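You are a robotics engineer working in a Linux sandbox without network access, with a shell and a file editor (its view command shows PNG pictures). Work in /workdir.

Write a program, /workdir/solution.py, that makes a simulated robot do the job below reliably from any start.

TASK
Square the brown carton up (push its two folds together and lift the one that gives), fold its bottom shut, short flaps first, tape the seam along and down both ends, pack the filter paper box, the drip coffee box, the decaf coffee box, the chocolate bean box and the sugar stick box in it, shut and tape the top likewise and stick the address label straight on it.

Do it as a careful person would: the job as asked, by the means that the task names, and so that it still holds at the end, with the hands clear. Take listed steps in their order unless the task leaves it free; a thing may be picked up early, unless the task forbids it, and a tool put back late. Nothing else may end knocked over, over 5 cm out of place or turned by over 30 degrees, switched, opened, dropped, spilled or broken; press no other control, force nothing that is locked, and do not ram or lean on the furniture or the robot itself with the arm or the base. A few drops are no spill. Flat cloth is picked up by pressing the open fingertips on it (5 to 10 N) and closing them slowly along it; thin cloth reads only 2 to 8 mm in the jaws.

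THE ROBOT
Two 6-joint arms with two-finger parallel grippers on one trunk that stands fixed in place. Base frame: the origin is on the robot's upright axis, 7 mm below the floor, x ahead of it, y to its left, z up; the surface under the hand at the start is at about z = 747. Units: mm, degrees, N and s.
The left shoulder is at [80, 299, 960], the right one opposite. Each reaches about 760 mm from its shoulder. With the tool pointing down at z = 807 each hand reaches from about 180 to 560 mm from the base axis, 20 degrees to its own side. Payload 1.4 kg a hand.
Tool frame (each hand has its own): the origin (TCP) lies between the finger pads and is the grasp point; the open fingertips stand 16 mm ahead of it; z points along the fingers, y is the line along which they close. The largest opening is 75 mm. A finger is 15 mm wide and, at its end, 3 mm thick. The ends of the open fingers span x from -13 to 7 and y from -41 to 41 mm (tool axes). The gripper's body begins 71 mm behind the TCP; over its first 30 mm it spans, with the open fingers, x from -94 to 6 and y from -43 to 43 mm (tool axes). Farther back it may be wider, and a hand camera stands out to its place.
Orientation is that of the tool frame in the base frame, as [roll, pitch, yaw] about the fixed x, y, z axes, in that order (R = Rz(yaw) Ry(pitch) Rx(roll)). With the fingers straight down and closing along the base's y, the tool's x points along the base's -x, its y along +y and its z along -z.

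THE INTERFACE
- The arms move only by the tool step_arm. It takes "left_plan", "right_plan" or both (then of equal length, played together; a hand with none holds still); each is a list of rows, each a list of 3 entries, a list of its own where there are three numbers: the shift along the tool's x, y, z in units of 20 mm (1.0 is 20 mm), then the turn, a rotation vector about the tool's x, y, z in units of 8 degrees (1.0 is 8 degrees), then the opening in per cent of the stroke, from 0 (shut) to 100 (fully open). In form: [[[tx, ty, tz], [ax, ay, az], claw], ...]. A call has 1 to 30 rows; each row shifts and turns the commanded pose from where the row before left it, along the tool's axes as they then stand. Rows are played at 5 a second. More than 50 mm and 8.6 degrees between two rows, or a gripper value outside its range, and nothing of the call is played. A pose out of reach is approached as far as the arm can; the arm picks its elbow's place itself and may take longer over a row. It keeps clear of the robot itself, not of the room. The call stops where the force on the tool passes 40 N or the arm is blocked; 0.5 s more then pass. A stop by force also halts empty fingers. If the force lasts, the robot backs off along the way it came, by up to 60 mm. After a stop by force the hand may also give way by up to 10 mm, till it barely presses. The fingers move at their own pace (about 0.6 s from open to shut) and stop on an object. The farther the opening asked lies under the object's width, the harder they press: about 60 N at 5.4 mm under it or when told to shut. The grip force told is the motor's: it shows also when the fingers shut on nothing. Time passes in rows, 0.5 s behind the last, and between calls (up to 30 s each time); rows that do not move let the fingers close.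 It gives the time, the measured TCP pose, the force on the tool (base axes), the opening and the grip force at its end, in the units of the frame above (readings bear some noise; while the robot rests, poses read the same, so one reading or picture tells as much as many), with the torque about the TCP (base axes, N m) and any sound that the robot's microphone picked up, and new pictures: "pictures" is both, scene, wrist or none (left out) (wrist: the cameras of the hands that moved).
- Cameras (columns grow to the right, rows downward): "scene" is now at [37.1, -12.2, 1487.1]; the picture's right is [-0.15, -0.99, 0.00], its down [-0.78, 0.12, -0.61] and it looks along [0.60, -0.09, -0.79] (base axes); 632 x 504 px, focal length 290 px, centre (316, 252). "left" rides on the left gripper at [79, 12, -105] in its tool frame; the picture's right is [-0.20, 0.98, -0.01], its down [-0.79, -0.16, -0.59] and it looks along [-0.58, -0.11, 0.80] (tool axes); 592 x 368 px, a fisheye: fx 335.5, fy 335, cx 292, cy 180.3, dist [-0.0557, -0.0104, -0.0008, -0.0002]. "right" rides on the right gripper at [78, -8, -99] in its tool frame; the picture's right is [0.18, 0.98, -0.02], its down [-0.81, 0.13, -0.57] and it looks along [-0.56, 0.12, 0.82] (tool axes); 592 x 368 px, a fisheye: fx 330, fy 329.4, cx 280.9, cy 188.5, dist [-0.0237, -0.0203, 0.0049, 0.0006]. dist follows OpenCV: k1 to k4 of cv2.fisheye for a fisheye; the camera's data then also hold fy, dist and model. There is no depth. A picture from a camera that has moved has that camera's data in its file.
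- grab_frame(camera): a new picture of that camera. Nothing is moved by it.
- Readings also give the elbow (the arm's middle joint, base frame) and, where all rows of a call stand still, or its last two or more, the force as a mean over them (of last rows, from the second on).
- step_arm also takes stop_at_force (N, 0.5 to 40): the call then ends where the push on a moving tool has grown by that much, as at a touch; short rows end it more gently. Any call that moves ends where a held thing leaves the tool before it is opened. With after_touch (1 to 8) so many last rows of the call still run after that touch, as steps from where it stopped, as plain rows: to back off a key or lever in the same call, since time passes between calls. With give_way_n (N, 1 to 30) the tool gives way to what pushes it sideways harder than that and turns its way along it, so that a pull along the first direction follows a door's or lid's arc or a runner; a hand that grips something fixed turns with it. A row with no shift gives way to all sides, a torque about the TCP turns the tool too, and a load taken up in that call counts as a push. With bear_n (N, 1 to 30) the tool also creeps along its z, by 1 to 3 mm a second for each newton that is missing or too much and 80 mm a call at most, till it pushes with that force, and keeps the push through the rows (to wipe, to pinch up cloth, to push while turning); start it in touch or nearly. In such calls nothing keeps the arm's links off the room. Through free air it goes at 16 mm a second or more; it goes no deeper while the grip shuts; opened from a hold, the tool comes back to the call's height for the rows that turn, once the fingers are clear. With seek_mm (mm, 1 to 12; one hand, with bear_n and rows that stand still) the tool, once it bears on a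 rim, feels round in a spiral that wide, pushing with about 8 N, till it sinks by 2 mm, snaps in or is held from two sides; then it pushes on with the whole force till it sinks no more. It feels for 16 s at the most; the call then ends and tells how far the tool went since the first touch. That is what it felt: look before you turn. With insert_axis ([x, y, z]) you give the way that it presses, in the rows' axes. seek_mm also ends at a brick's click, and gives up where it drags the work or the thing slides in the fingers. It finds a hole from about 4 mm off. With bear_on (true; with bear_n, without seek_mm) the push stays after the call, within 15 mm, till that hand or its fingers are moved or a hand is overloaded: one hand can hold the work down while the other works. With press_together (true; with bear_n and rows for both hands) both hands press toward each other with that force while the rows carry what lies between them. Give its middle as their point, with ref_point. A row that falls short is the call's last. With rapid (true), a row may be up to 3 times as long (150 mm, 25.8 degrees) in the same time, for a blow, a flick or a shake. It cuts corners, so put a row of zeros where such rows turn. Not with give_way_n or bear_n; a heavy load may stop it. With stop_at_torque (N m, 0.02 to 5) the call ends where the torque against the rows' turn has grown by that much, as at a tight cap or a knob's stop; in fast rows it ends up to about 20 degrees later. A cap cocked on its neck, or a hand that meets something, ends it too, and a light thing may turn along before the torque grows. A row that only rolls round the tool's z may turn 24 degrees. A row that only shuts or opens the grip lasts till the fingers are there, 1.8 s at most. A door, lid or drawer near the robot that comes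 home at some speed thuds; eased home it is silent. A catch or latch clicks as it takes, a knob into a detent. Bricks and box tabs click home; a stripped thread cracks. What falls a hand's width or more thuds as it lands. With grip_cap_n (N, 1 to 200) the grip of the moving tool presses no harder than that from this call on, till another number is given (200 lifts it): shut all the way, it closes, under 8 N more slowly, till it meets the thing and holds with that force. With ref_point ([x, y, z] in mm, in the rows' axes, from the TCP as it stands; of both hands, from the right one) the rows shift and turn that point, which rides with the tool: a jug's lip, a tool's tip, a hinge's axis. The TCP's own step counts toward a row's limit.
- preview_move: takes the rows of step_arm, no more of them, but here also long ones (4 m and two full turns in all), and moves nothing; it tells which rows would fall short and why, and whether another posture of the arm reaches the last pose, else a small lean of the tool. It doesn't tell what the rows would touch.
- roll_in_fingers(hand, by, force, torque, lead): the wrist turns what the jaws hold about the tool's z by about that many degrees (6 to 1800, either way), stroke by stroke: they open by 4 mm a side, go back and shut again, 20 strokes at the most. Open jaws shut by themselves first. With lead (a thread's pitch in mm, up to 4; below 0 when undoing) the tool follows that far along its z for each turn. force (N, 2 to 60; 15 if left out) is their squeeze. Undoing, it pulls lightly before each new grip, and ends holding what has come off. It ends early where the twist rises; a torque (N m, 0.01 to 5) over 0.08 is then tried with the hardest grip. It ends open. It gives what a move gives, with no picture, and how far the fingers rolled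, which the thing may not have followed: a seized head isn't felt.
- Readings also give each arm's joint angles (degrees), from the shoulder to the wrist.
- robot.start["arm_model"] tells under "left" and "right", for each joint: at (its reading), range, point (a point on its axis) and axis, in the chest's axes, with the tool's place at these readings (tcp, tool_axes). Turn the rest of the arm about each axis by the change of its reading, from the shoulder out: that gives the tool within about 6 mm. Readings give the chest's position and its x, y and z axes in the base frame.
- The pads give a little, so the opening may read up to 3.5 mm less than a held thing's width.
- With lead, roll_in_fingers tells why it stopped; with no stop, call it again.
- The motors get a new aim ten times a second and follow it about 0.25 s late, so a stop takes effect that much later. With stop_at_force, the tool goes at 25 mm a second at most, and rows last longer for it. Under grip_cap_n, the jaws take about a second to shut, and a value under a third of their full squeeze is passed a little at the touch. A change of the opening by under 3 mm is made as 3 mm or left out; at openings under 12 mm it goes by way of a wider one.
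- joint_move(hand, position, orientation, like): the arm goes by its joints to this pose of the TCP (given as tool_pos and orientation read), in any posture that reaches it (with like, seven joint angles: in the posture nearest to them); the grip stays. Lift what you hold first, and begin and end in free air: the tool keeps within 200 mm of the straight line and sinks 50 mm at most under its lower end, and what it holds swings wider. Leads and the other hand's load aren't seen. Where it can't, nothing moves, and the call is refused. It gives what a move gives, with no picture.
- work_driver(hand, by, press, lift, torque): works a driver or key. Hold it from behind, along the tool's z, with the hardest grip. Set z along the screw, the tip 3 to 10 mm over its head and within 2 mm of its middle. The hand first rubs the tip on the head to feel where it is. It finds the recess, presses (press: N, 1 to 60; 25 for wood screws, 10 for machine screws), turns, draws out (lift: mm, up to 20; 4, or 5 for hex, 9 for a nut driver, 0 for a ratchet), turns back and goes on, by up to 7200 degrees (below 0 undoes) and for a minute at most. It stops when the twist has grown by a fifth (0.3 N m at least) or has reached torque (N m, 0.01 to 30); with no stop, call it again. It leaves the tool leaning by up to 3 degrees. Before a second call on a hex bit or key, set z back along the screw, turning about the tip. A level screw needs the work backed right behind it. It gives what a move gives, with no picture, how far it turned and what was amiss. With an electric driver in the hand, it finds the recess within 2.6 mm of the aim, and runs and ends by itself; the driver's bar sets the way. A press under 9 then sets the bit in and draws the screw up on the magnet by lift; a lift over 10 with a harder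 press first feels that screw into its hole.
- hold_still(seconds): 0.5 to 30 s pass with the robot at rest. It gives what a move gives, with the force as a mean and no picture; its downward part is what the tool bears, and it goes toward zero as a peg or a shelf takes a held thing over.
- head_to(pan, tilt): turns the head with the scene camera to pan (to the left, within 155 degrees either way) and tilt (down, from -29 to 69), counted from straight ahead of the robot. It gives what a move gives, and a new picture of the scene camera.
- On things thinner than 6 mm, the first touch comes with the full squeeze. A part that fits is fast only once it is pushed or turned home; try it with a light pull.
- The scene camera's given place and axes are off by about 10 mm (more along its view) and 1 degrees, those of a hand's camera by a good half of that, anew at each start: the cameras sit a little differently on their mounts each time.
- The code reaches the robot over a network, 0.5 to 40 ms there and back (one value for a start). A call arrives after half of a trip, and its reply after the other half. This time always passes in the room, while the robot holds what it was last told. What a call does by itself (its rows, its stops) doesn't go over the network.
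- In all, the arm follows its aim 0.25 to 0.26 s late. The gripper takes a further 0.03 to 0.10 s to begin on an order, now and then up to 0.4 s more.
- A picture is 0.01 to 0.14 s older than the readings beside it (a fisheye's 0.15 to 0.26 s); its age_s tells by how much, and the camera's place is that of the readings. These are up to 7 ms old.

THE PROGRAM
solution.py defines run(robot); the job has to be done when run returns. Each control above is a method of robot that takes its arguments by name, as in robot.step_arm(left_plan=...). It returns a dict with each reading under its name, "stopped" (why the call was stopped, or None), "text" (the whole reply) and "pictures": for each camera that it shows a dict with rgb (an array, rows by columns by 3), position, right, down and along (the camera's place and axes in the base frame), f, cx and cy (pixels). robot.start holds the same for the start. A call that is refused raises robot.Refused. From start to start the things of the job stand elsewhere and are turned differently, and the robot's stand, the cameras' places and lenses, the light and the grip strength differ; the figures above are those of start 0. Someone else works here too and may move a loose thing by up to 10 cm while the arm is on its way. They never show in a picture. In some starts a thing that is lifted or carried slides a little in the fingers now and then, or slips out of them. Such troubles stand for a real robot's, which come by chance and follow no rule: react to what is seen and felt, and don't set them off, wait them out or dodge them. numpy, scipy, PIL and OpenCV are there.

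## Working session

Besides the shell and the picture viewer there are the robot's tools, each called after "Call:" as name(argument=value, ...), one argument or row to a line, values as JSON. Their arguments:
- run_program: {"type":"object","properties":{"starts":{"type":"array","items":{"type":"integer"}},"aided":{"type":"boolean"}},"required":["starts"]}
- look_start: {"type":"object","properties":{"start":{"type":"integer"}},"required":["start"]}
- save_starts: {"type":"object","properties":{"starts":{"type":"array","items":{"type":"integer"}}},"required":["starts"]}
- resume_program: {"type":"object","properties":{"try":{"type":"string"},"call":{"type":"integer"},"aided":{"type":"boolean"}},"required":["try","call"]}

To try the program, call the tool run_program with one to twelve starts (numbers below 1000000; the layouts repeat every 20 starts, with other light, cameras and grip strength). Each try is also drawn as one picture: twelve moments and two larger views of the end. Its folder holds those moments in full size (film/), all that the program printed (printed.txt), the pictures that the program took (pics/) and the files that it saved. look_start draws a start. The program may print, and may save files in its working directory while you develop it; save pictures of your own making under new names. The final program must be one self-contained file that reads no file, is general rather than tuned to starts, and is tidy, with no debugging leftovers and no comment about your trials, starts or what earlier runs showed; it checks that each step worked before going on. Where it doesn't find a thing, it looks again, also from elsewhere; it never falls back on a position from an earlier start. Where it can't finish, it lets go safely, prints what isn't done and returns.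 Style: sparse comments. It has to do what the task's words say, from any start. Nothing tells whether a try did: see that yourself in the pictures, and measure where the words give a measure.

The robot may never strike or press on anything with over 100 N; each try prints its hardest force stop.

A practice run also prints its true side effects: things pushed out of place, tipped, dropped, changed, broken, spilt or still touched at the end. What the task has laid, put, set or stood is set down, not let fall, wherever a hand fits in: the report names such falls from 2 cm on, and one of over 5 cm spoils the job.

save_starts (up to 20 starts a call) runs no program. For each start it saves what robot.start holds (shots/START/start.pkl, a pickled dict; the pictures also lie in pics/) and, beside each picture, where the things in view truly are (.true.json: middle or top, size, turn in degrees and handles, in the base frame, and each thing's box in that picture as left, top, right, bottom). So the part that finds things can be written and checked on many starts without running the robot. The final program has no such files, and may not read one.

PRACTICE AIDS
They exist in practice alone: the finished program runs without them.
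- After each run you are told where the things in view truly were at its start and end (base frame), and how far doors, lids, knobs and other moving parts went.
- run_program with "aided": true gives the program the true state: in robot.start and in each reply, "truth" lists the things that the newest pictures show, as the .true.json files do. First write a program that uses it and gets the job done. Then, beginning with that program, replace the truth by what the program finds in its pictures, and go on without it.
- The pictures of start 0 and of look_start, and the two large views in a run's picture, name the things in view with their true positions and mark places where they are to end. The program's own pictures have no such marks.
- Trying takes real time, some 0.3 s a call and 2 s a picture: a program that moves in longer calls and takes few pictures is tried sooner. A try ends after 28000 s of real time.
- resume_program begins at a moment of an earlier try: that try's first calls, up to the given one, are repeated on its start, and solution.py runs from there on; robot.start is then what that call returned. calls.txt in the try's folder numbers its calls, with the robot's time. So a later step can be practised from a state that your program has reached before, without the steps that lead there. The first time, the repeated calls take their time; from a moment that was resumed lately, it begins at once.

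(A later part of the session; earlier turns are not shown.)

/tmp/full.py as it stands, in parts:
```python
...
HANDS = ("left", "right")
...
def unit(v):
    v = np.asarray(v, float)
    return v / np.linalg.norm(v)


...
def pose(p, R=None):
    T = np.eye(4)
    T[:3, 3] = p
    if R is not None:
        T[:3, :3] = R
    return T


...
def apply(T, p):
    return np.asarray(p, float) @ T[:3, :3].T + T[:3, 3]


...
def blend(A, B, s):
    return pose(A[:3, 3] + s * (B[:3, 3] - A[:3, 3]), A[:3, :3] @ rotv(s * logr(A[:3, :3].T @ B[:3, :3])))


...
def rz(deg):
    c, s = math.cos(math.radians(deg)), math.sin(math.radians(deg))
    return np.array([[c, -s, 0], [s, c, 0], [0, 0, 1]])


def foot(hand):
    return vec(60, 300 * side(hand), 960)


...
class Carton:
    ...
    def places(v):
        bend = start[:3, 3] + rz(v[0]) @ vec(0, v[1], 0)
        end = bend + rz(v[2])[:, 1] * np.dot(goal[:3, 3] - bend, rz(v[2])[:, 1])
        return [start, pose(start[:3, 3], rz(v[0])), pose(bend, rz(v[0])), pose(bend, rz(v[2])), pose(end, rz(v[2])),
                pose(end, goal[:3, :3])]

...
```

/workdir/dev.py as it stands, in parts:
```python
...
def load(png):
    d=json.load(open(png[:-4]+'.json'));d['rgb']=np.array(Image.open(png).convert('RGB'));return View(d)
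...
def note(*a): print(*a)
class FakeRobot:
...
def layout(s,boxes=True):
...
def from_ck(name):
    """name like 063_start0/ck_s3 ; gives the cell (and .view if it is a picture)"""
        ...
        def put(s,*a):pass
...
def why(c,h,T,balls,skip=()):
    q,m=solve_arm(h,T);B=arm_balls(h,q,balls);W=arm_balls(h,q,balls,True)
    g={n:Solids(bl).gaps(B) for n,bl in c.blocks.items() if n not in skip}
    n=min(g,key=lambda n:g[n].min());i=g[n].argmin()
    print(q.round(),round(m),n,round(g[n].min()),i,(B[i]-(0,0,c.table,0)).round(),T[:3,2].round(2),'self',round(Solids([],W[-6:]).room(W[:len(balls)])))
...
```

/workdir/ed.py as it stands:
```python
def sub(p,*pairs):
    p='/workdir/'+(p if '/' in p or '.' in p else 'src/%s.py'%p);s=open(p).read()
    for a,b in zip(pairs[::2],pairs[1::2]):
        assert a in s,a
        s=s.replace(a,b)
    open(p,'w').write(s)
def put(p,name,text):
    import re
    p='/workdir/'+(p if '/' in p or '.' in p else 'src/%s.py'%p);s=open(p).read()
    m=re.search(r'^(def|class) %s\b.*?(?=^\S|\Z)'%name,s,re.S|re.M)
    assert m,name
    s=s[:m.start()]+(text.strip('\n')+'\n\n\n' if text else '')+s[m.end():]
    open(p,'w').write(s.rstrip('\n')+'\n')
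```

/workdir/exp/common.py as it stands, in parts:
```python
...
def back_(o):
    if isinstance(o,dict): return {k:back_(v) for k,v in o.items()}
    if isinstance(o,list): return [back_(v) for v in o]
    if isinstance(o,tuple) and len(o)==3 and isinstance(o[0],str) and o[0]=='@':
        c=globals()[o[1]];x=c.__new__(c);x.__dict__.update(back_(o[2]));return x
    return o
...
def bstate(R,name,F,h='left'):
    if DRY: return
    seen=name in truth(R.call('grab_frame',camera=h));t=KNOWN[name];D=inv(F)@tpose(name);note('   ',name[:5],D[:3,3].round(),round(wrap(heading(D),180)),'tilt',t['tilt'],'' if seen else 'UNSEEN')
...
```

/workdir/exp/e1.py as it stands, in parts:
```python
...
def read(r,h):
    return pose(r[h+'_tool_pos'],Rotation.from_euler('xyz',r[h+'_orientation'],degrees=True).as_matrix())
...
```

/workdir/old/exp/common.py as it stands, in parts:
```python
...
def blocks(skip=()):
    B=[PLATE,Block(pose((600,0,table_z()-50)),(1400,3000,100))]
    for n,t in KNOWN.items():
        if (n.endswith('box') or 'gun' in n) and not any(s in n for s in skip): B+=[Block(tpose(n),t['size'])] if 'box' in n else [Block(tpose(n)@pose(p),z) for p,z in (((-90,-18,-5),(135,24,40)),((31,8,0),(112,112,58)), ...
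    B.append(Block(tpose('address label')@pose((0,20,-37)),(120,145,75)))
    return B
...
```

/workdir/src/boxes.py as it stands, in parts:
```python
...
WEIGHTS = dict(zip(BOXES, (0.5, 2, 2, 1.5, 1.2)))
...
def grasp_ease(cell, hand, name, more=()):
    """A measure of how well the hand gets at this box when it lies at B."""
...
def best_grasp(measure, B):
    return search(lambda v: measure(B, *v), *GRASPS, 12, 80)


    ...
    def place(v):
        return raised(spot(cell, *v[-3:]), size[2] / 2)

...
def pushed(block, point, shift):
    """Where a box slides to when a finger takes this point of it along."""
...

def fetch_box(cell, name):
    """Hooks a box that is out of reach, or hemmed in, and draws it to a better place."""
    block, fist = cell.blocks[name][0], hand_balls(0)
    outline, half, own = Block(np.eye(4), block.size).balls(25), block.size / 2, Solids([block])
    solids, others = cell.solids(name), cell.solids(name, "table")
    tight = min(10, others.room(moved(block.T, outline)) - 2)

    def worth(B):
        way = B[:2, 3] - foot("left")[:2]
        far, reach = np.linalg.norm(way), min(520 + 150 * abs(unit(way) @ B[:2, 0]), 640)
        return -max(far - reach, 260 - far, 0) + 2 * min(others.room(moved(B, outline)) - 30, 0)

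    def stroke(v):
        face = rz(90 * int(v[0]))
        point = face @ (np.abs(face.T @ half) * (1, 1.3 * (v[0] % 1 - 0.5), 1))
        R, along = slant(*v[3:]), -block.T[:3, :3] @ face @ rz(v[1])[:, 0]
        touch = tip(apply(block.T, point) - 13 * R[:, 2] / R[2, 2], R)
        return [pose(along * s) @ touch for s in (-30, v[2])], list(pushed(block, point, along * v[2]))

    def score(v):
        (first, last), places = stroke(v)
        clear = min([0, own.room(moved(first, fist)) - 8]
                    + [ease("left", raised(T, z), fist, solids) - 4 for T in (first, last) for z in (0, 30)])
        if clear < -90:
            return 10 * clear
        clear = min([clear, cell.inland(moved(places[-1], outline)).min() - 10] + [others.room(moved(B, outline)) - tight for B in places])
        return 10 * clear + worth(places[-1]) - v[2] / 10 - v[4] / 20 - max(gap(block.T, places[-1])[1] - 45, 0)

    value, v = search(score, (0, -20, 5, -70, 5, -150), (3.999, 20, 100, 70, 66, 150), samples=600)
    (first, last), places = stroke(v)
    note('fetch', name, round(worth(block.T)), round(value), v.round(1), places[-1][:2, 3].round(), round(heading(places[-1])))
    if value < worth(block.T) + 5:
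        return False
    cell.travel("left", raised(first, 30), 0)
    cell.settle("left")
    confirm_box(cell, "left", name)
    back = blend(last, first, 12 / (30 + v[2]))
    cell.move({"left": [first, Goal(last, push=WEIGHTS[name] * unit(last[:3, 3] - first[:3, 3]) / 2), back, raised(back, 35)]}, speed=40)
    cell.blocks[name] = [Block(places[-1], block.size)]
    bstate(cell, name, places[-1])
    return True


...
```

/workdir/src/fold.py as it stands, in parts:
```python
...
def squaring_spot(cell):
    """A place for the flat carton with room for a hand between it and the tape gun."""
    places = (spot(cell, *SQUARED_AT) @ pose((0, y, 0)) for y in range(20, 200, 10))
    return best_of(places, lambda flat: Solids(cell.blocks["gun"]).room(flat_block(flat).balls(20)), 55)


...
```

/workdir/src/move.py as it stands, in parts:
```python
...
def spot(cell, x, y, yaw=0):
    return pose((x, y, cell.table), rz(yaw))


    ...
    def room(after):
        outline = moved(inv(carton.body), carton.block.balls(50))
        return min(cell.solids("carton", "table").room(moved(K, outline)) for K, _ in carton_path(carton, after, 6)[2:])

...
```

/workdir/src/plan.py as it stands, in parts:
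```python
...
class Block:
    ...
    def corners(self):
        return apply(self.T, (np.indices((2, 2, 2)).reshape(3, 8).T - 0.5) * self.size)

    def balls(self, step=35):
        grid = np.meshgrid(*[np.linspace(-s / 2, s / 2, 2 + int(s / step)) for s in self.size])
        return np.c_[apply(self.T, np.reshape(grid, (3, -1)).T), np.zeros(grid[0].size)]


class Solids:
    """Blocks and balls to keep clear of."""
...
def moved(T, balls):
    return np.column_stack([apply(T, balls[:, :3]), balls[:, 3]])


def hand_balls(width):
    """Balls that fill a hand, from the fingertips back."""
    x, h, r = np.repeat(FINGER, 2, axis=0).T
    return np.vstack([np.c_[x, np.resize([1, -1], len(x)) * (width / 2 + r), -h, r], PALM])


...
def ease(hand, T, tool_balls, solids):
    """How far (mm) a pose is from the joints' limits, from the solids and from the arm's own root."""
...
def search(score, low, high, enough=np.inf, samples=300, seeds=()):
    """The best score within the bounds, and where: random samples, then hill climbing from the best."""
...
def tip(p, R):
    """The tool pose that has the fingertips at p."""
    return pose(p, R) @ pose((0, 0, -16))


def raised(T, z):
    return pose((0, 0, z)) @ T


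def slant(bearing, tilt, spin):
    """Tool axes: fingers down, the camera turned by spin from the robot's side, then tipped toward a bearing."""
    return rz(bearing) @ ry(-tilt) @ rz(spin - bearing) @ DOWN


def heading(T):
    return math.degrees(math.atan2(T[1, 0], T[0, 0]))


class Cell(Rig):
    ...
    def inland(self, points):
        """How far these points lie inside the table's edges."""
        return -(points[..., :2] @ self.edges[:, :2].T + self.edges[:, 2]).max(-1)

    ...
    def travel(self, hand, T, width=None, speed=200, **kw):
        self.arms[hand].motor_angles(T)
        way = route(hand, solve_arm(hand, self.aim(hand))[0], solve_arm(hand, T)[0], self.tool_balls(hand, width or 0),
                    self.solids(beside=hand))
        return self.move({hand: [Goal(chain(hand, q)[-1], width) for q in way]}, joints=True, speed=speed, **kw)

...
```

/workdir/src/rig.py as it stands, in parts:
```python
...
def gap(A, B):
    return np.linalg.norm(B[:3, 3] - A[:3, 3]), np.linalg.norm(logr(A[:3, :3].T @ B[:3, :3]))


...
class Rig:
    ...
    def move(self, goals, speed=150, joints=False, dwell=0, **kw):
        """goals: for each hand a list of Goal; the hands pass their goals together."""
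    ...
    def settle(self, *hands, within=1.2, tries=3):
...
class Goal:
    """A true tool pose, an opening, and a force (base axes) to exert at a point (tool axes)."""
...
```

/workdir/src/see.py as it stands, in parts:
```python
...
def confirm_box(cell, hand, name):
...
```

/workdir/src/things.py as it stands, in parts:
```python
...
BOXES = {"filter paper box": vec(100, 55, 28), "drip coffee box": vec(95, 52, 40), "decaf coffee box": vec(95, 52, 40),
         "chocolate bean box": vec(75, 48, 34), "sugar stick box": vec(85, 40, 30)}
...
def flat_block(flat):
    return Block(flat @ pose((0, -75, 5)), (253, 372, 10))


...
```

View /workdir/v/a.png

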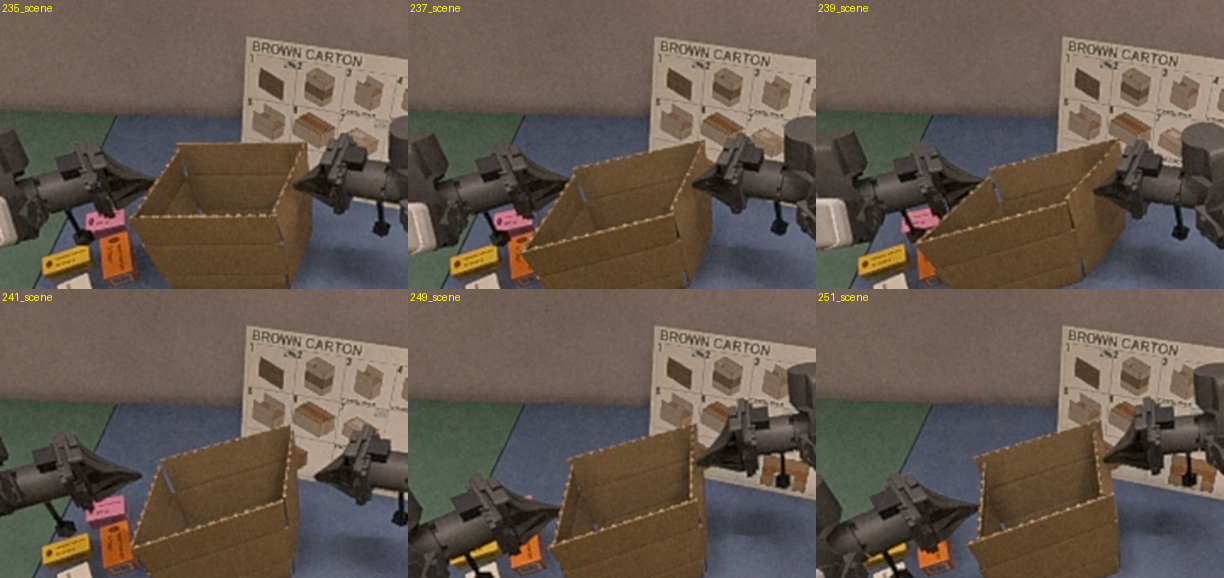

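```bash
cd /workdir; cat src/see.py
```

```text
# Hue, saturation and lightness ranges, in log chromaticity about the camera's white.
COLOURS = {"table": (95, 160, 0.14, 9, 0), "carton": (-82, -30, 0.12, 0.58, 0), "red": (-33, 24, 0.45, 9, 0),
           "roll": (-75, -30, 0.45, 9, 0), "label": (-180, 180, 0, 0.17, 1.45), "sheet": (-180, 180, 0, 0.2, 1.1),
           "filter paper box": (-180, 180, 0, 0.2, 1.15), "drip coffee box": (-73, -34, 0.55, 9, 0),
           "decaf coffee box": (163, 200, 0.33, 9, 0), "chocolate bean box": (0, 60, 0.2, 0.8, 0),
           "sugar stick box": (-105, -73, 0.45, 9, 0)}


def chroma(view):
    smooth = cv2.GaussianBlur(view.rgb.astype(np.float32), (0, 0), 0.7)
    logs = np.log(smooth + 8)
    return logs[..., 0] - logs[..., 1] + 1j * (logs[..., 2] - logs[..., 1]), smooth.mean(2)


def middling(tints):
    return np.median(tints.real) + 1j * np.median(tints.imag)


def white_balance(views):
    """A camera's tint on white things; the table's lightness, and its tint beside that white."""
    tint, light = (np.array(a) for a in zip(*map(chroma, views)))
    pale = (np.abs(tint - (0.06 - 0.12j)) < 0.22) & (light < 225)
    white = middling(tint[pale & (light > np.percentile(light[pale], 96))])
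    table = ((tint - white) * np.exp(-2.3j)).real > 0.15
    return white, np.median(light[table]), middling(tint[table]) - white


def coloured(view, name):
    if not hasattr(view, "tint"):
        tint, light = chroma(view)
        view.tint, view.light = tint - view.white[0], light / view.white[1]
    first, last, weakest, strongest, darkest = COLOURS[name]
    hue, strength = np.angle(view.tint, deg=True), np.abs(view.tint)
    return ((hue - first) % 360 <= last - first) & (strength >= weakest) & (strength < strongest) & (view.light > darkest)


def bare(view):
    return coloured(view, "table") & (np.abs(view.tint / view.white[2] - 1) < 0.45)


def grown(mask, by):
    return cv2.dilate(mask.astype(np.uint8), np.ones((2 * by + 1,) * 2, np.uint8)) > 0


def blobs(mask, least):
    """The mask's patches, largest first, each as its outline."""
    outlines = cv2.findContours(mask.astype(np.uint8), cv2.RETR_EXTERNAL, cv2.CHAIN_APPROX_NONE)[0]
    return [c[:, 0] for c in sorted(outlines, key=cv2.contourArea, reverse=True) if cv2.contourArea(c) >= least]


def filled(view, outlines):
    return cv2.drawContours(np.zeros(view.rgb.shape[:2], np.uint8), list(outlines), -1, 1, -1) > 0


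def hidden(cell, view, point=None, skip=()):
    """The pixels that the robot covers, and known things that are nearer than the point."""
    eye = view.T[:3, 3]
    mask = view.cover([PLATE.corners()] * (view.camera == "scene"), 2).astype(np.uint8)
    for hand, (q, width) in view.hands.items():
        balls = arm_balls(hand, q, hand_balls(width), whole=True)
        for *centre, radius in balls[:32] if hand == view.camera else balls:
            if (centre - eye) @ view.T[:3, 2] > radius:
                at = view.project(centre + (radius + 5) * np.vstack([view.T[:3, :3].T, np.zeros(3)]))
                cv2.circle(mask, tuple(at[3].astype(int).tolist()), int(np.linalg.norm(at - at[3], axis=1).max() * 1.1) + 1, 1, -1)
    if point is not None:
        nearer = [b for b in cell.solids("table", "trunk", *skip).blocks if b.T[2, 3] + b.size.max() / 2 > point[2]
                  and np.linalg.norm(b.T[:3, 3] - eye) < np.linalg.norm(point - eye) and (b.T[:3, 3] - eye) @ view.T[:3, 2] > 30]
        mask |= view.cover([b.balls(60)[:, :3] for b in nearer])
    return mask > 0


def match(layers, start, span, samples=60):
    """Fit outlines to pictures. Each layer is a view, its pixels' weights, and the convex parts shape(v) to lay over them.
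    Gives the parameters v that cover the most weight, how well the first layer is filled, and that weight."""
    start, span = np.array(start, float), np.array(span, float)
    windows = []
    for view, weights, shape in layers:
        seen = view.project(np.vstack([p for step in np.vstack([np.diag(span), -np.diag(span)]) for p in shape(start + step)]))
        low, high = (np.clip(p, 0, weights.shape[::-1]).astype(int) for p in (seen.min(0) - 8, seen.max(0) + 8))
        if (high - low).min() < 4:
            return start, 0.0, 0.0
        zoom = 360 / (high - low).max()
        field = cv2.resize(weights[low[1]:high[1], low[0]:high[0]].astype(np.float32), None, fx=zoom, fy=zoom)
        windows.append((view, shape, low, zoom, field, cv2.GaussianBlur(field, (0, 0), max(2, 0.9 * zoom))))

    def drawn(v, view, shape, low, zoom, field, _):
        canvas, parts = np.zeros(field.shape, np.uint8), shape(v)
        points = 8 * ((view.project(np.vstack(parts)) - low + 0.5) * zoom - 0.5)
        for part in np.split(np.clip(points, -1e5, 1e5).astype(np.int32), np.cumsum([len(p) for p in parts])[:-1]):
            cv2.fillConvexPoly(canvas, cv2.convexHull(part), 1, shift=3)
        return canvas

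    def score(v):
        doubt, canvases = 0.002 * np.sum(((v - start) / span) ** 2), [drawn(v, *w) for w in windows]
        return sum((cv2.mean(w[5], c)[0] - doubt) * cv2.countNonZero(c) / w[3] ** 2 for w, c in zip(windows, canvases))

    v = search(score, start - span, start + span, samples=samples, seeds=[start])[1]
    for step in (1.0, -0.5):
        simplex = v + step * np.vstack([np.zeros(len(v)), np.diag(np.minimum(span, 3))])
        v = minimize(lambda u: -score(u), v, method="Nelder-Mead", options={"initial_simplex": simplex, "xatol": 0.1, "fatol": 9}).x
    covered = windows[0][4][drawn(v, *windows[0]) > 0]
    return v, covered.sum() / (np.maximum(np.abs(covered), 0.2).sum() + 1), score(v)


def weighed(mask, covered):
    return np.where(mask, 1.0, np.where(covered, 0.0, -1.0))


def on_table(cell, view, outline, height=0.0):
    return view.on_plane(outline, (0, 0, cell.table + height))


def footprint(points):
    """Middle, turn of the longer side, and sides of the smallest rectangle round the points."""
    (x, y), (a, b), turn = cv2.minAreaRect(points[:, :2].astype(np.float32))
    return vec(x, y, wrap(turn + 90 * (b > a), 180)), max(a, b), min(a, b)


def patches(cell, view, mask, height, sizes):
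    """The mask's patches over the table whose longer side lies within the sizes, with their footprints."""
    for outline in blobs(mask, 12):
        if view.rays(outline)[:, 2].max() < -0.1:
            middle, length, _ = footprint(on_table(cell, view, outline, height))
            if sizes[0] < length < sizes[1] and cell.inland(middle) > -60:
                yield outline, middle


def find_table(cell, view, points):
    over = points[(np.abs(points[:, :2] - (430, 50)) < (280, 380)).all(1) & (np.abs(points[:, 2] - 755) < 50), 2]
    cell.table = max(over, key=lambda z: np.sum(np.abs(over - z) < 2)) - 13
    cell.blocks["table"] = [Block(pose((600, 0, cell.table - 50)), (1400, 3000, 100))]
    outlines = blobs(opened(bare(view) & ~hidden(cell, view), 3), 1500)
    if not outlines:
        raise Trouble("the table is not in sight")
    cell.edges = ConvexHull(on_table(cell, view, np.vstack(outlines))[:, :2]).equations


def find_sheet(cell, view):
    """The instruction sheet that stands on the table, to keep clear of it."""
    paper = opened(filled(view, blobs(coloured(view, "sheet") & ~hidden(cell, view), 1500)), 15)
    for outline in blobs(paper, 1500):
        lower = outline[outline[:, 1] > outline[:, 1].max() - 70]
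        hull = cv2.approxPolyDP(cv2.convexHull(on_table(cell, view, lower)[:, :2].astype(np.float32)), 20, True)[:, 0]
        sides = [(a, b) for a, b in zip(hull, np.roll(hull, 1, 0)) if abs(a[1] - b[1]) > 200 and cell.inland((a + b) / 2) > 0]
        if sides:
            a, b = min(sides, key=lambda ends: ends[0][0] + ends[1][0])
            turn = wrap(math.degrees(math.atan2(*(a - b)[::-1])) - 90, 180)
            v, quality, _ = match([(view, weighed(paper, False), lambda v: [sheet_block(spot(cell, *v)).corners()])],
                                  (*(a + b) / 2, turn), (40, 60, 12))
            note('sheet', v, round(quality, 2))
            if quality > 0.7:
                cell.blocks.setdefault("sheet", []).append(sheet_block(spot(cell, *v)))


def find_flat_in(cell, view):
    mask = opened(filled(view, blobs(opened(coloured(view, "carton"), 3) & (cell.inland(ground(cell, view)) > 0), 500)), 9)
    starts = [(*cell.flat[:2, 3], heading(cell.flat))] if cell.flat is not None else []
    for _, (x, y, turn) in patches(cell, view, mask, 8, (250, 520)):
        starts.append((*((x, y) + 75 * rz(wrap(turn - 90, 180))[:2, 1]), wrap(turn - 90, 180)))
    for start in starts:
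        weights = carton_weights(cell, view, vec(*start[:2], cell.table))
        v, quality, _ = match([(view, weights, lambda v: [flat_block(spot(cell, *v)).corners()])], start, (50, 50, 20))
        vnote('flat', v, round(quality, 2))
        if quality > 0.7:
            cell.card_light = np.median(view.light[view.cover([flat_block(spot(cell, *v)).corners()]) & (weights > 0)])
            return spot(cell, *v)


def ground(cell, view):
    rays = view.rays(np.dstack(np.indices(view.rgb.shape[:2])[::-1]))
    return view.T[:3, 3] + rays * ((cell.table - view.T[2, 3]) / np.minimum(rays[..., 2:], -0.01))


def carton_weights(cell, view, middle):
    """Brown counts for less where the room beyond the table, the tape roll or the orange box may be brown too."""
    brown = opened(coloured(view, "carton") | coloured(view, "roll"), 2) > 0
    similar = [b.corners() for n in ("gun", "sheet", "drip coffee box") for b in cell.blocks.get(n, [])]
    doubtful = (cell.inland(ground(cell, view)) < 0) | view.cover(similar, 1)
    weights = weighed(brown | filled(view, blobs(brown & ~doubtful, 500)), hidden(cell, view, middle, ["carton"]))
    return np.where((doubtful | hidden(cell, view)) & (weights > 0), 0.3, weights)


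def find_gun_in(cell, view, expected=None):
    mask = coloured(view, "red")
    found = [middle[:2] for _, middle in patches(cell, view, opened(mask, 2), 48, (55, 190))]
    starts = [] if expected is None else [(*expected[:2, 3], heading(expected))]
    for hub, handle in itertools.permutations(found, 2):
        if 100 < np.linalg.norm(hub - handle) < 155:
            turn = math.degrees(math.atan2(*(hub - handle)[::-1])) - 12
            starts.append((*(hub - rz(turn)[:2, :2] @ (32, 11)), turn))
    layer = view, weighed(mask, hidden(cell, view)), lambda v: gun_parts(raised(spot(cell, *v), 29), view)[:2]
    for start in starts:
        v, quality, _ = match([layer], start, (15, 15, 10), 10)
        vnote('gun', v, round(quality, 2))
        if quality > 0.7:
            return raised(spot(cell, *v), 29)


def find_label_in(cell, view):
    fits = []
    for outline, middle in patches(cell, view, opened(coloured(view, "label"), 2), FEEDER[2], (70, 135)):
        face = filled(view, [cv2.convexHull(outline)])
        dark = (view.light < 0.45 * np.median(view.light[face])) & ~bare(view)
        if np.mean(dark[grown(face, 7) & ~grown(face, 2)]) > 0.25:
            fits.append(match([(view, weighed(face, hidden(cell, view)),
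                                lambda v: [Block(raised(spot(cell, *v), FEEDER[2]), LABEL).corners()])], middle, (15, 15, 20), 10))
    v, quality, _ = max(fits, key=lambda fit: fit[1], default=(None, 0, 0))
    vnote('label', v, round(quality, 2))
    return raised(spot(cell, *v), FEEDER[2]) if quality > 0.75 else None


def find_box_in(cell, view, name):
    white = name == "filter paper box"
    others = ["gun", "feeder", "sheet"] + [n for n in BOXES if white and n != name]
    mask = coloured(view, name) & ~view.cover([b.corners() for n in others for b in cell.blocks.get(n, [])], 1)
    mask = opened(cv2.morphologyEx((mask & ~hidden(cell, view)).astype(np.uint8), cv2.MORPH_CLOSE, np.ones((3, 3), np.uint8)), 3)
    fits = []
    for outline, middle in patches(cell, view, mask, 25, (35, 190)):
        patch = filled(view, [cv2.convexHull(outline)])
        lit = np.percentile(view.light[patch], 80)
        if lit < (1.3 if white else 0.6):
            continue
        top = filled(view, [cv2.convexHull(np.argwhere(patch & (view.light > 0.75 * lit))[:, ::-1].astype(np.int32))])
        covered = hidden(cell, view, vec(*middle[:2], cell.table + 20), [name])
        for order in ((0, 1, 2), (0, 2, 1), (1, 2, 0)):
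            size = BOXES[name][list(order)]
            v, quality, weight = match([(view, weighed(top, covered), lambda v: [lying(cell, v, size).corners()[1::2]]),
                                        (view, 0.5 * weighed(patch, covered | (view.light < 0.55 * lit)),
                                         lambda v: [lying(cell, v, size).corners()])], middle, (25, 25, 90), 30)
            quality *= np.mean(view.cover([lying(cell, v, size).corners()], 1)[patch])
            vnote('  ', order, round(quality, 2), round(weight / (top.sum() + 0.5 * patch.sum()), 2))
            if quality > 0.65:
                fits.append((weight / (top.sum() + 0.5 * patch.sum()) - 0.03 * (order[2] != 2), lying(cell, v, size)))
    quality, block = max(fits, key=lambda fit: fit[0], default=(0, None))
    vnote(name[:5], round(quality, 2), len(fits))
    return block


def lying(cell, v, size):
    return Block(raised(spot(cell, *v), size[2] / 2), size)


def fit_carton(cell, view, guess, reach):
    """The carton near its guessed place, with the lean of its walls and of its open flaps."""
    end = int(guess.turns > 1)
    loose = 0.01 + 25 * (guess.turns % 2) * (guess.flaps[end] < 45)

    def posed(v):
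        carton = Carton(spot(cell, *v[:3]), guess.turns, guess.flaps, v[3])
        carton.flaps[end] = v[4:]
        return carton

    start = (*guess.place[:2, 3], heading(guess.place), 0, *guess.flaps[end])
    span = (reach, reach, 8 + reach / 4, 0.01 + 25 * (guess.flaps[0, 0] < 45), *loose)
    weights = carton_weights(cell, view, guess.body[:3, 3] - 40 * UP)
    v, quality, weight = match([(view, weights, lambda v: posed(v).parts())], start, span, 2 * reach)
    outline = view.cover(posed(v).parts(), 2)
    spill = np.sum((weights == 1) & grown(outline, 12) & ~outline) / max(np.sum((weights != 0) & outline), 1)
    shading = np.mean((view.cover(posed(v).lid()) == (view.light > 0.75 * cell.card_light))[outline & (weights > 0)])
    vnote('  fit', guess.turns, v.round(), round(quality, 2), round(spill, 2), round(shading, 2))
    return quality - 2 * spill, shading, posed(v)


def find_carton_in(cell, view, rolls=(0,)):
    """Its outline is much the same however it is rolled; the lit top tells these apart."""
    known, fits = cell.carton, []
    for n in rolls:
        for reach in (25, 130) * (0 <= known.turns + n <= 3):
            quality, shading, carton = fit_carton(cell, view, known.at(known.place, n), reach)
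            if quality > 0.6:
                fits.append((quality + shading - 0.15 * abs(n), carton))
            if quality > 0.82:
                break
    return max(fits, key=lambda fit: fit[0], default=(0, None))[1]


def glances(cell):
    """Pictures to search in: as things stand, with the hands out of the way, then from elsewhere."""
    yield cell.look()
    cell.rest()
    for gaze in ((0, 56), (25, 48), (-25, 48)):
        yield cell.look(gaze=gaze)
    for hand in HANDS:
        if not cell.holding[hand]:
            for q in SURVEY[4], SURVEY[-1]:
                cell.travel(hand, chain(hand, vec(*q))[-1], STROKE, dwell=2)
                yield cell.look(hand)
            cell.rest(hand)


def look_for(cell, name, finder, *args):
    for view in glances(cell):
        found = finder(cell, view, *args)
        if found is not None:
            return found
    raise Trouble("the %s is nowhere to be seen" % name)


def alike(expected, found, within=12):
    return found is not None and gap(expected, found)[0] < within and abs(wrap(heading(found) - heading(expected), 180)) < within


def confirm(cell, name, place, seen_there):
    """The arms may hinder a last look, so a place that a clear look has since borne out is not doubted again."""
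    if not seen_there and not alike(place, cell.doubted, 4):
        cell.doubted = place
        raise Trouble("the %s is not where it was" % name)


def set_carton(cell, carton):
    cell.carton, cell.blocks["carton"] = carton, [carton.block]


def see_carton(cell):
    set_carton(cell, look_for(cell, "carton", find_carton_in, (0,) if cell.packed else (0, -1, 1)))
    return cell.carton


def confirm_carton(cell):
    if cell.carton is None:
        return confirm(cell, "carton", cell.flat, alike(cell.flat, find_flat_in(cell, cell.look())))
    found = find_carton_in(cell, cell.look())
    confirm(cell, "carton", cell.carton.place, alike(cell.carton.place, found and found.place))


def confirm_box(cell, hand, name):
    view, box = cell.look(hand), cell.blocks[name][0]
    inside, edge, around = (view.cover([Block(box.T, box.size + (m, m, 0)).corners()]) & ~hidden(cell, view) for m in (-5, 5, 25))
    own = coloured(view, name)
    amiss = np.sum(bare(view) & inside) + np.sum(own & around & ~edge)
    note('  hover', round(amiss / max(inside.sum(), 1), 2), round(np.sum(own & inside) / max(inside.sum(), 1), 2))
    confirm(cell, name, box.T, amiss <= 0.08 * inside.sum() <= 0.32 * np.sum(own & inside))


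def see_flat(cell):
    cell.flat = look_for(cell, "flat carton", find_flat_in)
    cell.blocks["carton"] = [flat_block(cell.flat)]
    return cell.flat


def see_gun(cell):
    G = look_for(cell, "tape gun", find_gun_in)
    cell.blocks["gun"] = gun_blocks(G)
    return G


def see_held_gun(cell, hand):
    """The gun's pose in this hand, seen edge on by the head and face on by the other hand."""
    expected, pivot = cell.at(hand) @ inv(cell.gun_grip), pose(cell.gun_grip[:3, 3])

    def posed(v):
        return expected @ pivot @ nudge(v) @ inv(pivot)

    def layers(view):
        red, covered = coloured(view, "red"), hidden(cell, view) & (np.abs(view.tint) < 0.2)
        return [(view, weighed(red, covered), lambda v: gun_parts(posed(v), view)[:2]),
                (view, weighed(red | coloured(view, "roll"), covered), lambda v: gun_parts(posed(v), view))]

    v, quality, _ = match(layers(cell.look(other(hand))) + layers(cell.look()), np.zeros(6), (20, 8, 5, 2, 2, 15))
    note('  held', v.round(1), round(quality, 2))
    if quality < 0.5:
        raise Trouble("the tape gun is not seen in the %s hand" % hand)
    return posed(v)


def see_label(cell):
    cell.label = look_for(cell, "address label", find_label_in)
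    cell.blocks["feeder"] = feeder_blocks(cell.label)
    return cell.label


def see_boxes(cell):
    missing = [n for n in BOXES if n not in cell.packed][::-1]
    cell.rest()
    for view in glances(cell):
        for name in missing[:]:
            block = find_box_in(cell, view, name)
            if block:
                cell.blocks[name] = [block]
                missing.remove(name)
        if not missing:
            return
    raise Trouble("the %s is nowhere to be seen" % missing[0])


def get_ready(cell):
    views = survey(cell)
    points = fit_calibration(cell, views)
    cell.white = {c: white_balance([v for v in views if v.camera == c]) for c in HANDS + ("scene",)}
    view = cell.look()
    find_table(cell, view, points)
    find_sheet(cell, view)


def find_things(cell):
    cell.gun_home = see_gun(cell)
    see_label(cell)
    see_flat(cell)
    see_boxes(cell)
```

```bash
cd /workdir && cat > t1.py <<'E'
exec(open('/workdir/dev.py').read())
c=layout(8,False);c.blocks={k:c.blocks[k] for k in('table','trunk')}
for n in ('filter paper box','decaf coffee box'):
    c.blocks[n]=[Block(np.eye(4),BOXES[n])];m=grasp_ease(c,'left',n);out=[]
    for a in range(0,91,15):
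        lo,hi=500,780
        for _ in range(6):
            d=(lo+hi)/2
            if best_grasp(m,raised(spot(c,60+d,300,a),BOXES[n][2]/2))[0]>-2: lo=d
            else: hi=d
        out.append(round(lo))
    print(n,out);del c.blocks[n]
for s in range(20):
    c=layout(s);o=[]
    for n in BOXES:
        B=c.blocks[n][0].T;r=[]
        for h in HANDS:
            w=B[:2,3]-foot(h)[:2];r+=[round(np.linalg.norm(w)),round(np.degrees(np.arccos(abs(unit(w)@B[:2,0]))))]
        if r[0]>560: o.append((n[:3],*r[:2 if r[2]>720 else 4]))
    if o: print(s,*o)
E
python3 t1.py
```

```text
filter paper box [706, 706, 701, 679, 640, 596, 574]
decaf coffee box [701, 706, 701, 679, 640, 596, 574]
0 ('fil', 592, 37, 688, 87) ('dec', 564, 83)
2 ('dec', 585, 76)
3 ('fil', 663, 57) ('dri', 581, 24) ('sug', 628, 64)
4 ('fil', 572, 11)
5 ('fil', 662, 76) ('cho', 669, 83, 695, 31) ('sug', 685, 18, 609, 37)
6 ('cho', 608, 40, 556, 78)
7 ('sug', 707, 28)
8 ('fil', 655, 77, 684, 50) ('dec', 669, 59) ('cho', 635, 68)
11 ('dri', 609, 4)
14 ('fil', 571, 37) ('cho', 650, 35)
15 ('dri', 674, 84) ('cho', 586, 84)
16 ('dri', 670, 63) ('sug', 615, 21)
19 ('dec', 583, 21)
```

```bash
cd /workdir && cat > t2.py <<'E'
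exec(open('/workdir/ed.py').read())
put('boxes','pushed','''def pushed(block, point, normal, length):
    """Where a box slides to when a smooth finger pushes square onto its side at this point."""
    B, spread = block.T, np.sum(block.size[:2] ** 2) / 4.5
    finger, step = apply(B, point), -length / 8 * B[:3, :3] @ normal
    for i in range(8):
        n = B[:3, :3] @ normal
        lever = np.cross(finger + i * step - B[:3, 3], n)[2]
        turn = step @ n / (spread + lever ** 2)
        B = pose(B[:3, 3] + turn * spread * n, rz(math.degrees(turn * lever)) @ B[:3, :3])
        yield B
''')
put('boxes','fetch_box','''def fetch_box(cell, name):
    """Hooks a box that is out of reach, or hemmed in, and draws it to a better place."""
    block, fist = cell.blocks[name][0], hand_balls(0)
    outline, own = Block(np.eye(4), block.size).balls(25), Solids([block])
    solids, others = cell.solids(name), cell.solids(name, "table")
    tight, bearing = min(10, others.room(moved(block.T, outline)) - 2), math.degrees(math.atan2(*(block.T[:3, 3] - foot("left"))[1::-1]))

    def worth(B):
        way = B[:2, 3] - foot("left")[:2]
        far, reach = np.linalg.norm(way), min(545 + 140 * abs(unit(way) @ B[:2, 0]), 665)
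        return -max(far - reach, 260 - far, 0) - max(far - 640, 0) + 2 * min(others.room(moved(B, outline)) - 25, 0)

    def stroke(v):
        face, R = rz(90 * int(v[0])), rz(bearing) @ slant(*v[2:])
        point = face @ (np.abs(face.T @ block.size) * (0.5, 0.6 * (v[0] % 1 - 0.5), 0.5))
        touch = tip(apply(block.T, point) - 13 * R[:, 2] / R[2, 2], R)
        return [pose(s * block.T[:3, :3] @ face[:, 0]) @ touch for s in (26, 4 - v[1])], list(pushed(block, point, face[:, 0], v[1]))

    def score(v):
        (first, last), places = stroke(v)
        clear = min([0, own.room(moved(first, fist)) - 7]
                    + [ease("left", raised(T, z), fist, solids) - 4 for T in (first, last) for z in (0, 30)])
        if clear < -90:
            return 10 * clear
        clear = min([clear, cell.inland(moved(places[-1], outline)).min() - 10] + [others.room(moved(B, outline)) - tight for B in places])
        return 10 * clear + worth(places[-1]) - v[1] / 10 - v[3] / 20 - max(gap(block.T, places[-1])[1] - 25, 0)

    seeds = list(itertools.product(np.arange(0.25, 4, 0.5), [30], (-20, 0, 20), (20, 45, 58), (-90, 90)))
    value, v = search(score, (0, 5, -50, 5, -125), (3.999, 100, 50, 66, 125), samples=200, seeds=seeds)
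    (first, last), places = stroke(v)
    note('fetch', name, round(worth(block.T)), round(value), v.round(1), places[-1][:2, 3].round(), round(heading(places[-1])))
    if value < worth(block.T) + 3:
        return False
    cell.travel("left", raised(first, 30), 0)
    cell.settle("left")
    confirm_box(cell, "left", name)
    back = blend(last, first, 12 / (22 + v[1]))
    cell.move({"left": [first, Goal(last, push=WEIGHTS[name] * unit(last[:3, 3] - first[:3, 3]) / 2), back, raised(back, 35)]}, speed=40)
    cell.blocks[name] = [Block(places[-1], block.size)]
    bstate(cell, name, places[-1])
    return True
''')
E
python3 t2.py; cat > t1.py <<'E'
exec(open('/workdir/dev.py').read())
class Stop(Exception):pass
def tr(*a,**k): raise Stop
for s,ns in ((3,'f'),(5,'fc'),(7,'s'),(8,'fec'),(15,'rc'),(16,'r')):
    c=layout(s);c.edges=np.array([[-1,0,150.]]);c.travel=tr;c.blocks['carton']=[flat_block(squaring_spot(c))]
    import pickle
    d=pickle.load(open(f'/workdir/cal/{s}_seen.pkl','rb'))
    from_ck('');b=back_(d)['blocks'];c.blocks['sheet']=b.get('sheet',[])
    for k in ns:
        n=dict(zip('frecs',BOXES))[k];B=c.blocks[n][0].T;print(s,B[:2,3],round(heading(B)),end=' ')
        try: fetch_box(c,n)
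        except Stop: pass
E
python3 t1.py
```

```text
3 [716. 393.] -115 fetch filter paper box -64 -5 [   1.2   31.1   -0.7   41.9 -120.5] [691. 407.] -123
5 [717. 216.] 69 fetch filter paper box -107 -18 [  3.   55.9 -14.7  55.9 -61.8] [680. 239.] 46
5 [672.  30.] 59 fetch chocolate bean box -135 -9 [   3.1   57.6  -16.1   51.6 -104.2] [636.  63.] 34
7 [717. 562.] -6 fetch sugar stick box -110 -98 [  1.7  44.9 -16.2  60.2 -84.3] [717. 520.] 7
8 [658.  33.] 79 fetch filter paper box -93 -30 [   3.    94.6  -17.8   42.8 -100.4] [660. 121.] 100
8 [719. 417.] -49 fetch decaf coffee box -82 -6 [  1.7  38.9 -16.7  50.6 -96.1] [693. 391.] -39
8 [692. 243.] 107 fetch chocolate bean box -37 -4 [  4.   19.1  23.6  33.7 121.6] [678. 237.] 117
15 [732. 356.] -79 fetch drip coffee box -148 -81 [   1.   100.   -13.6   43.8 -111.7] [698. 442.] -55
15 [644. 258.] 92 fetch chocolate bean box -38 -6 [  0.9  54.5   2.6   9.9 109.8] [652. 207.] 106
16 [695.  86.] -82 fetch drip coffee box -92 -7 [  1.9  41.6 -12.1  49.4 -91.1] [660.  77.] -67
```

```bash
cd /workdir && cat > t1.py <<'E'
exec(open('/workdir/dev.py').read())
for s,k in ((8,'f'),(15,'r')):
    c=layout(s);c.blocks['carton']=[flat_block(squaring_spot(c))]
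    d=pickle.load(open(f'/workdir/cal/{s}_seen.pkl','rb'))
    from_ck('');b=back_(d)['blocks'];c.blocks['sheet']=b.get('sheet',[]);print(c.blocks['sheet'][0].corners()[[0,2]],c.table)
    n=dict(zip('frecs',BOXES))[k];block=c.blocks[n][0];fist=hand_balls(0)
    bearing=math.degrees(math.atan2(*(block.T[:3, 3] - foot("left"))[1::-1]))
    for u in ((3.0,3.99) if s==8 else (1.0,1.99)):
      def P(v):
        face, R = rz(90 * int(u)), rz(bearing) @ slant(*v)
        point = face @ (np.abs(face.T @ block.size) * (0.5, 0.6 * (u % 1 - 0.5), 0.5))
        return pose(26 * block.T[:3, :3] @ face[:, 0]) @tip(apply(block.T, point) - 13 * R[:, 2] / R[2, 2], R)
      val,v=search(lambda v:min(ease('left',P(v),fist,c.solids(n)),Solids([block]).room(moved(P(v),fist))-3),(-50,5,-125),(50,70,125))
      print(s,u,val,v,Solids([block]).room(moved(P(v),fist)),end=' ');why(c,'left',P(v),fist,(n,))
E
python3 t1.py
```

```text
[[ 728.2 -257.5  734.5]
 [ 753.1  161.8  734.5]] 734.0
8 3.0 4.3934595647320975 [-18.7  52.6 -96.1] 7.3934595647320975 [ 26.  86.  33.  10.  77. -88.] 2 table 12 1 [718. -13.  14.   2.] [ 0.6 -0.5 -0.6] self 241
8 3.99 7.194627356102275 [ 14.7  45.8 103.4] 10.194627356102275 [19. 83. 35. 16. 97. 95.] 2 table 13 0 [726.  45.  15.   2.] [ 0.7 -0.1 -0.7] self 238
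[[ 747.  -252.2  742.1]
 [ 712.6  166.4  742.1]] 741.0
15 1.0 -0.3308643579306363 [ 16.2  55.3 109.5] 2.6691356420693637 [ -3.  88.  28.  10. 105. 104.] 0 table 24 2 [803. 345.  26.   2.] [ 0.8  0.3 -0.6] self 241
15 1.99 2.339747678022718 [ 15.3  52.1 112.1] 5.339747678022718 [ -9.  86.  31.  12.  99. 104.] 1 table 24 2 [790. 400.  26.   2.] [ 0.7  0.3 -0.6] self 240
```

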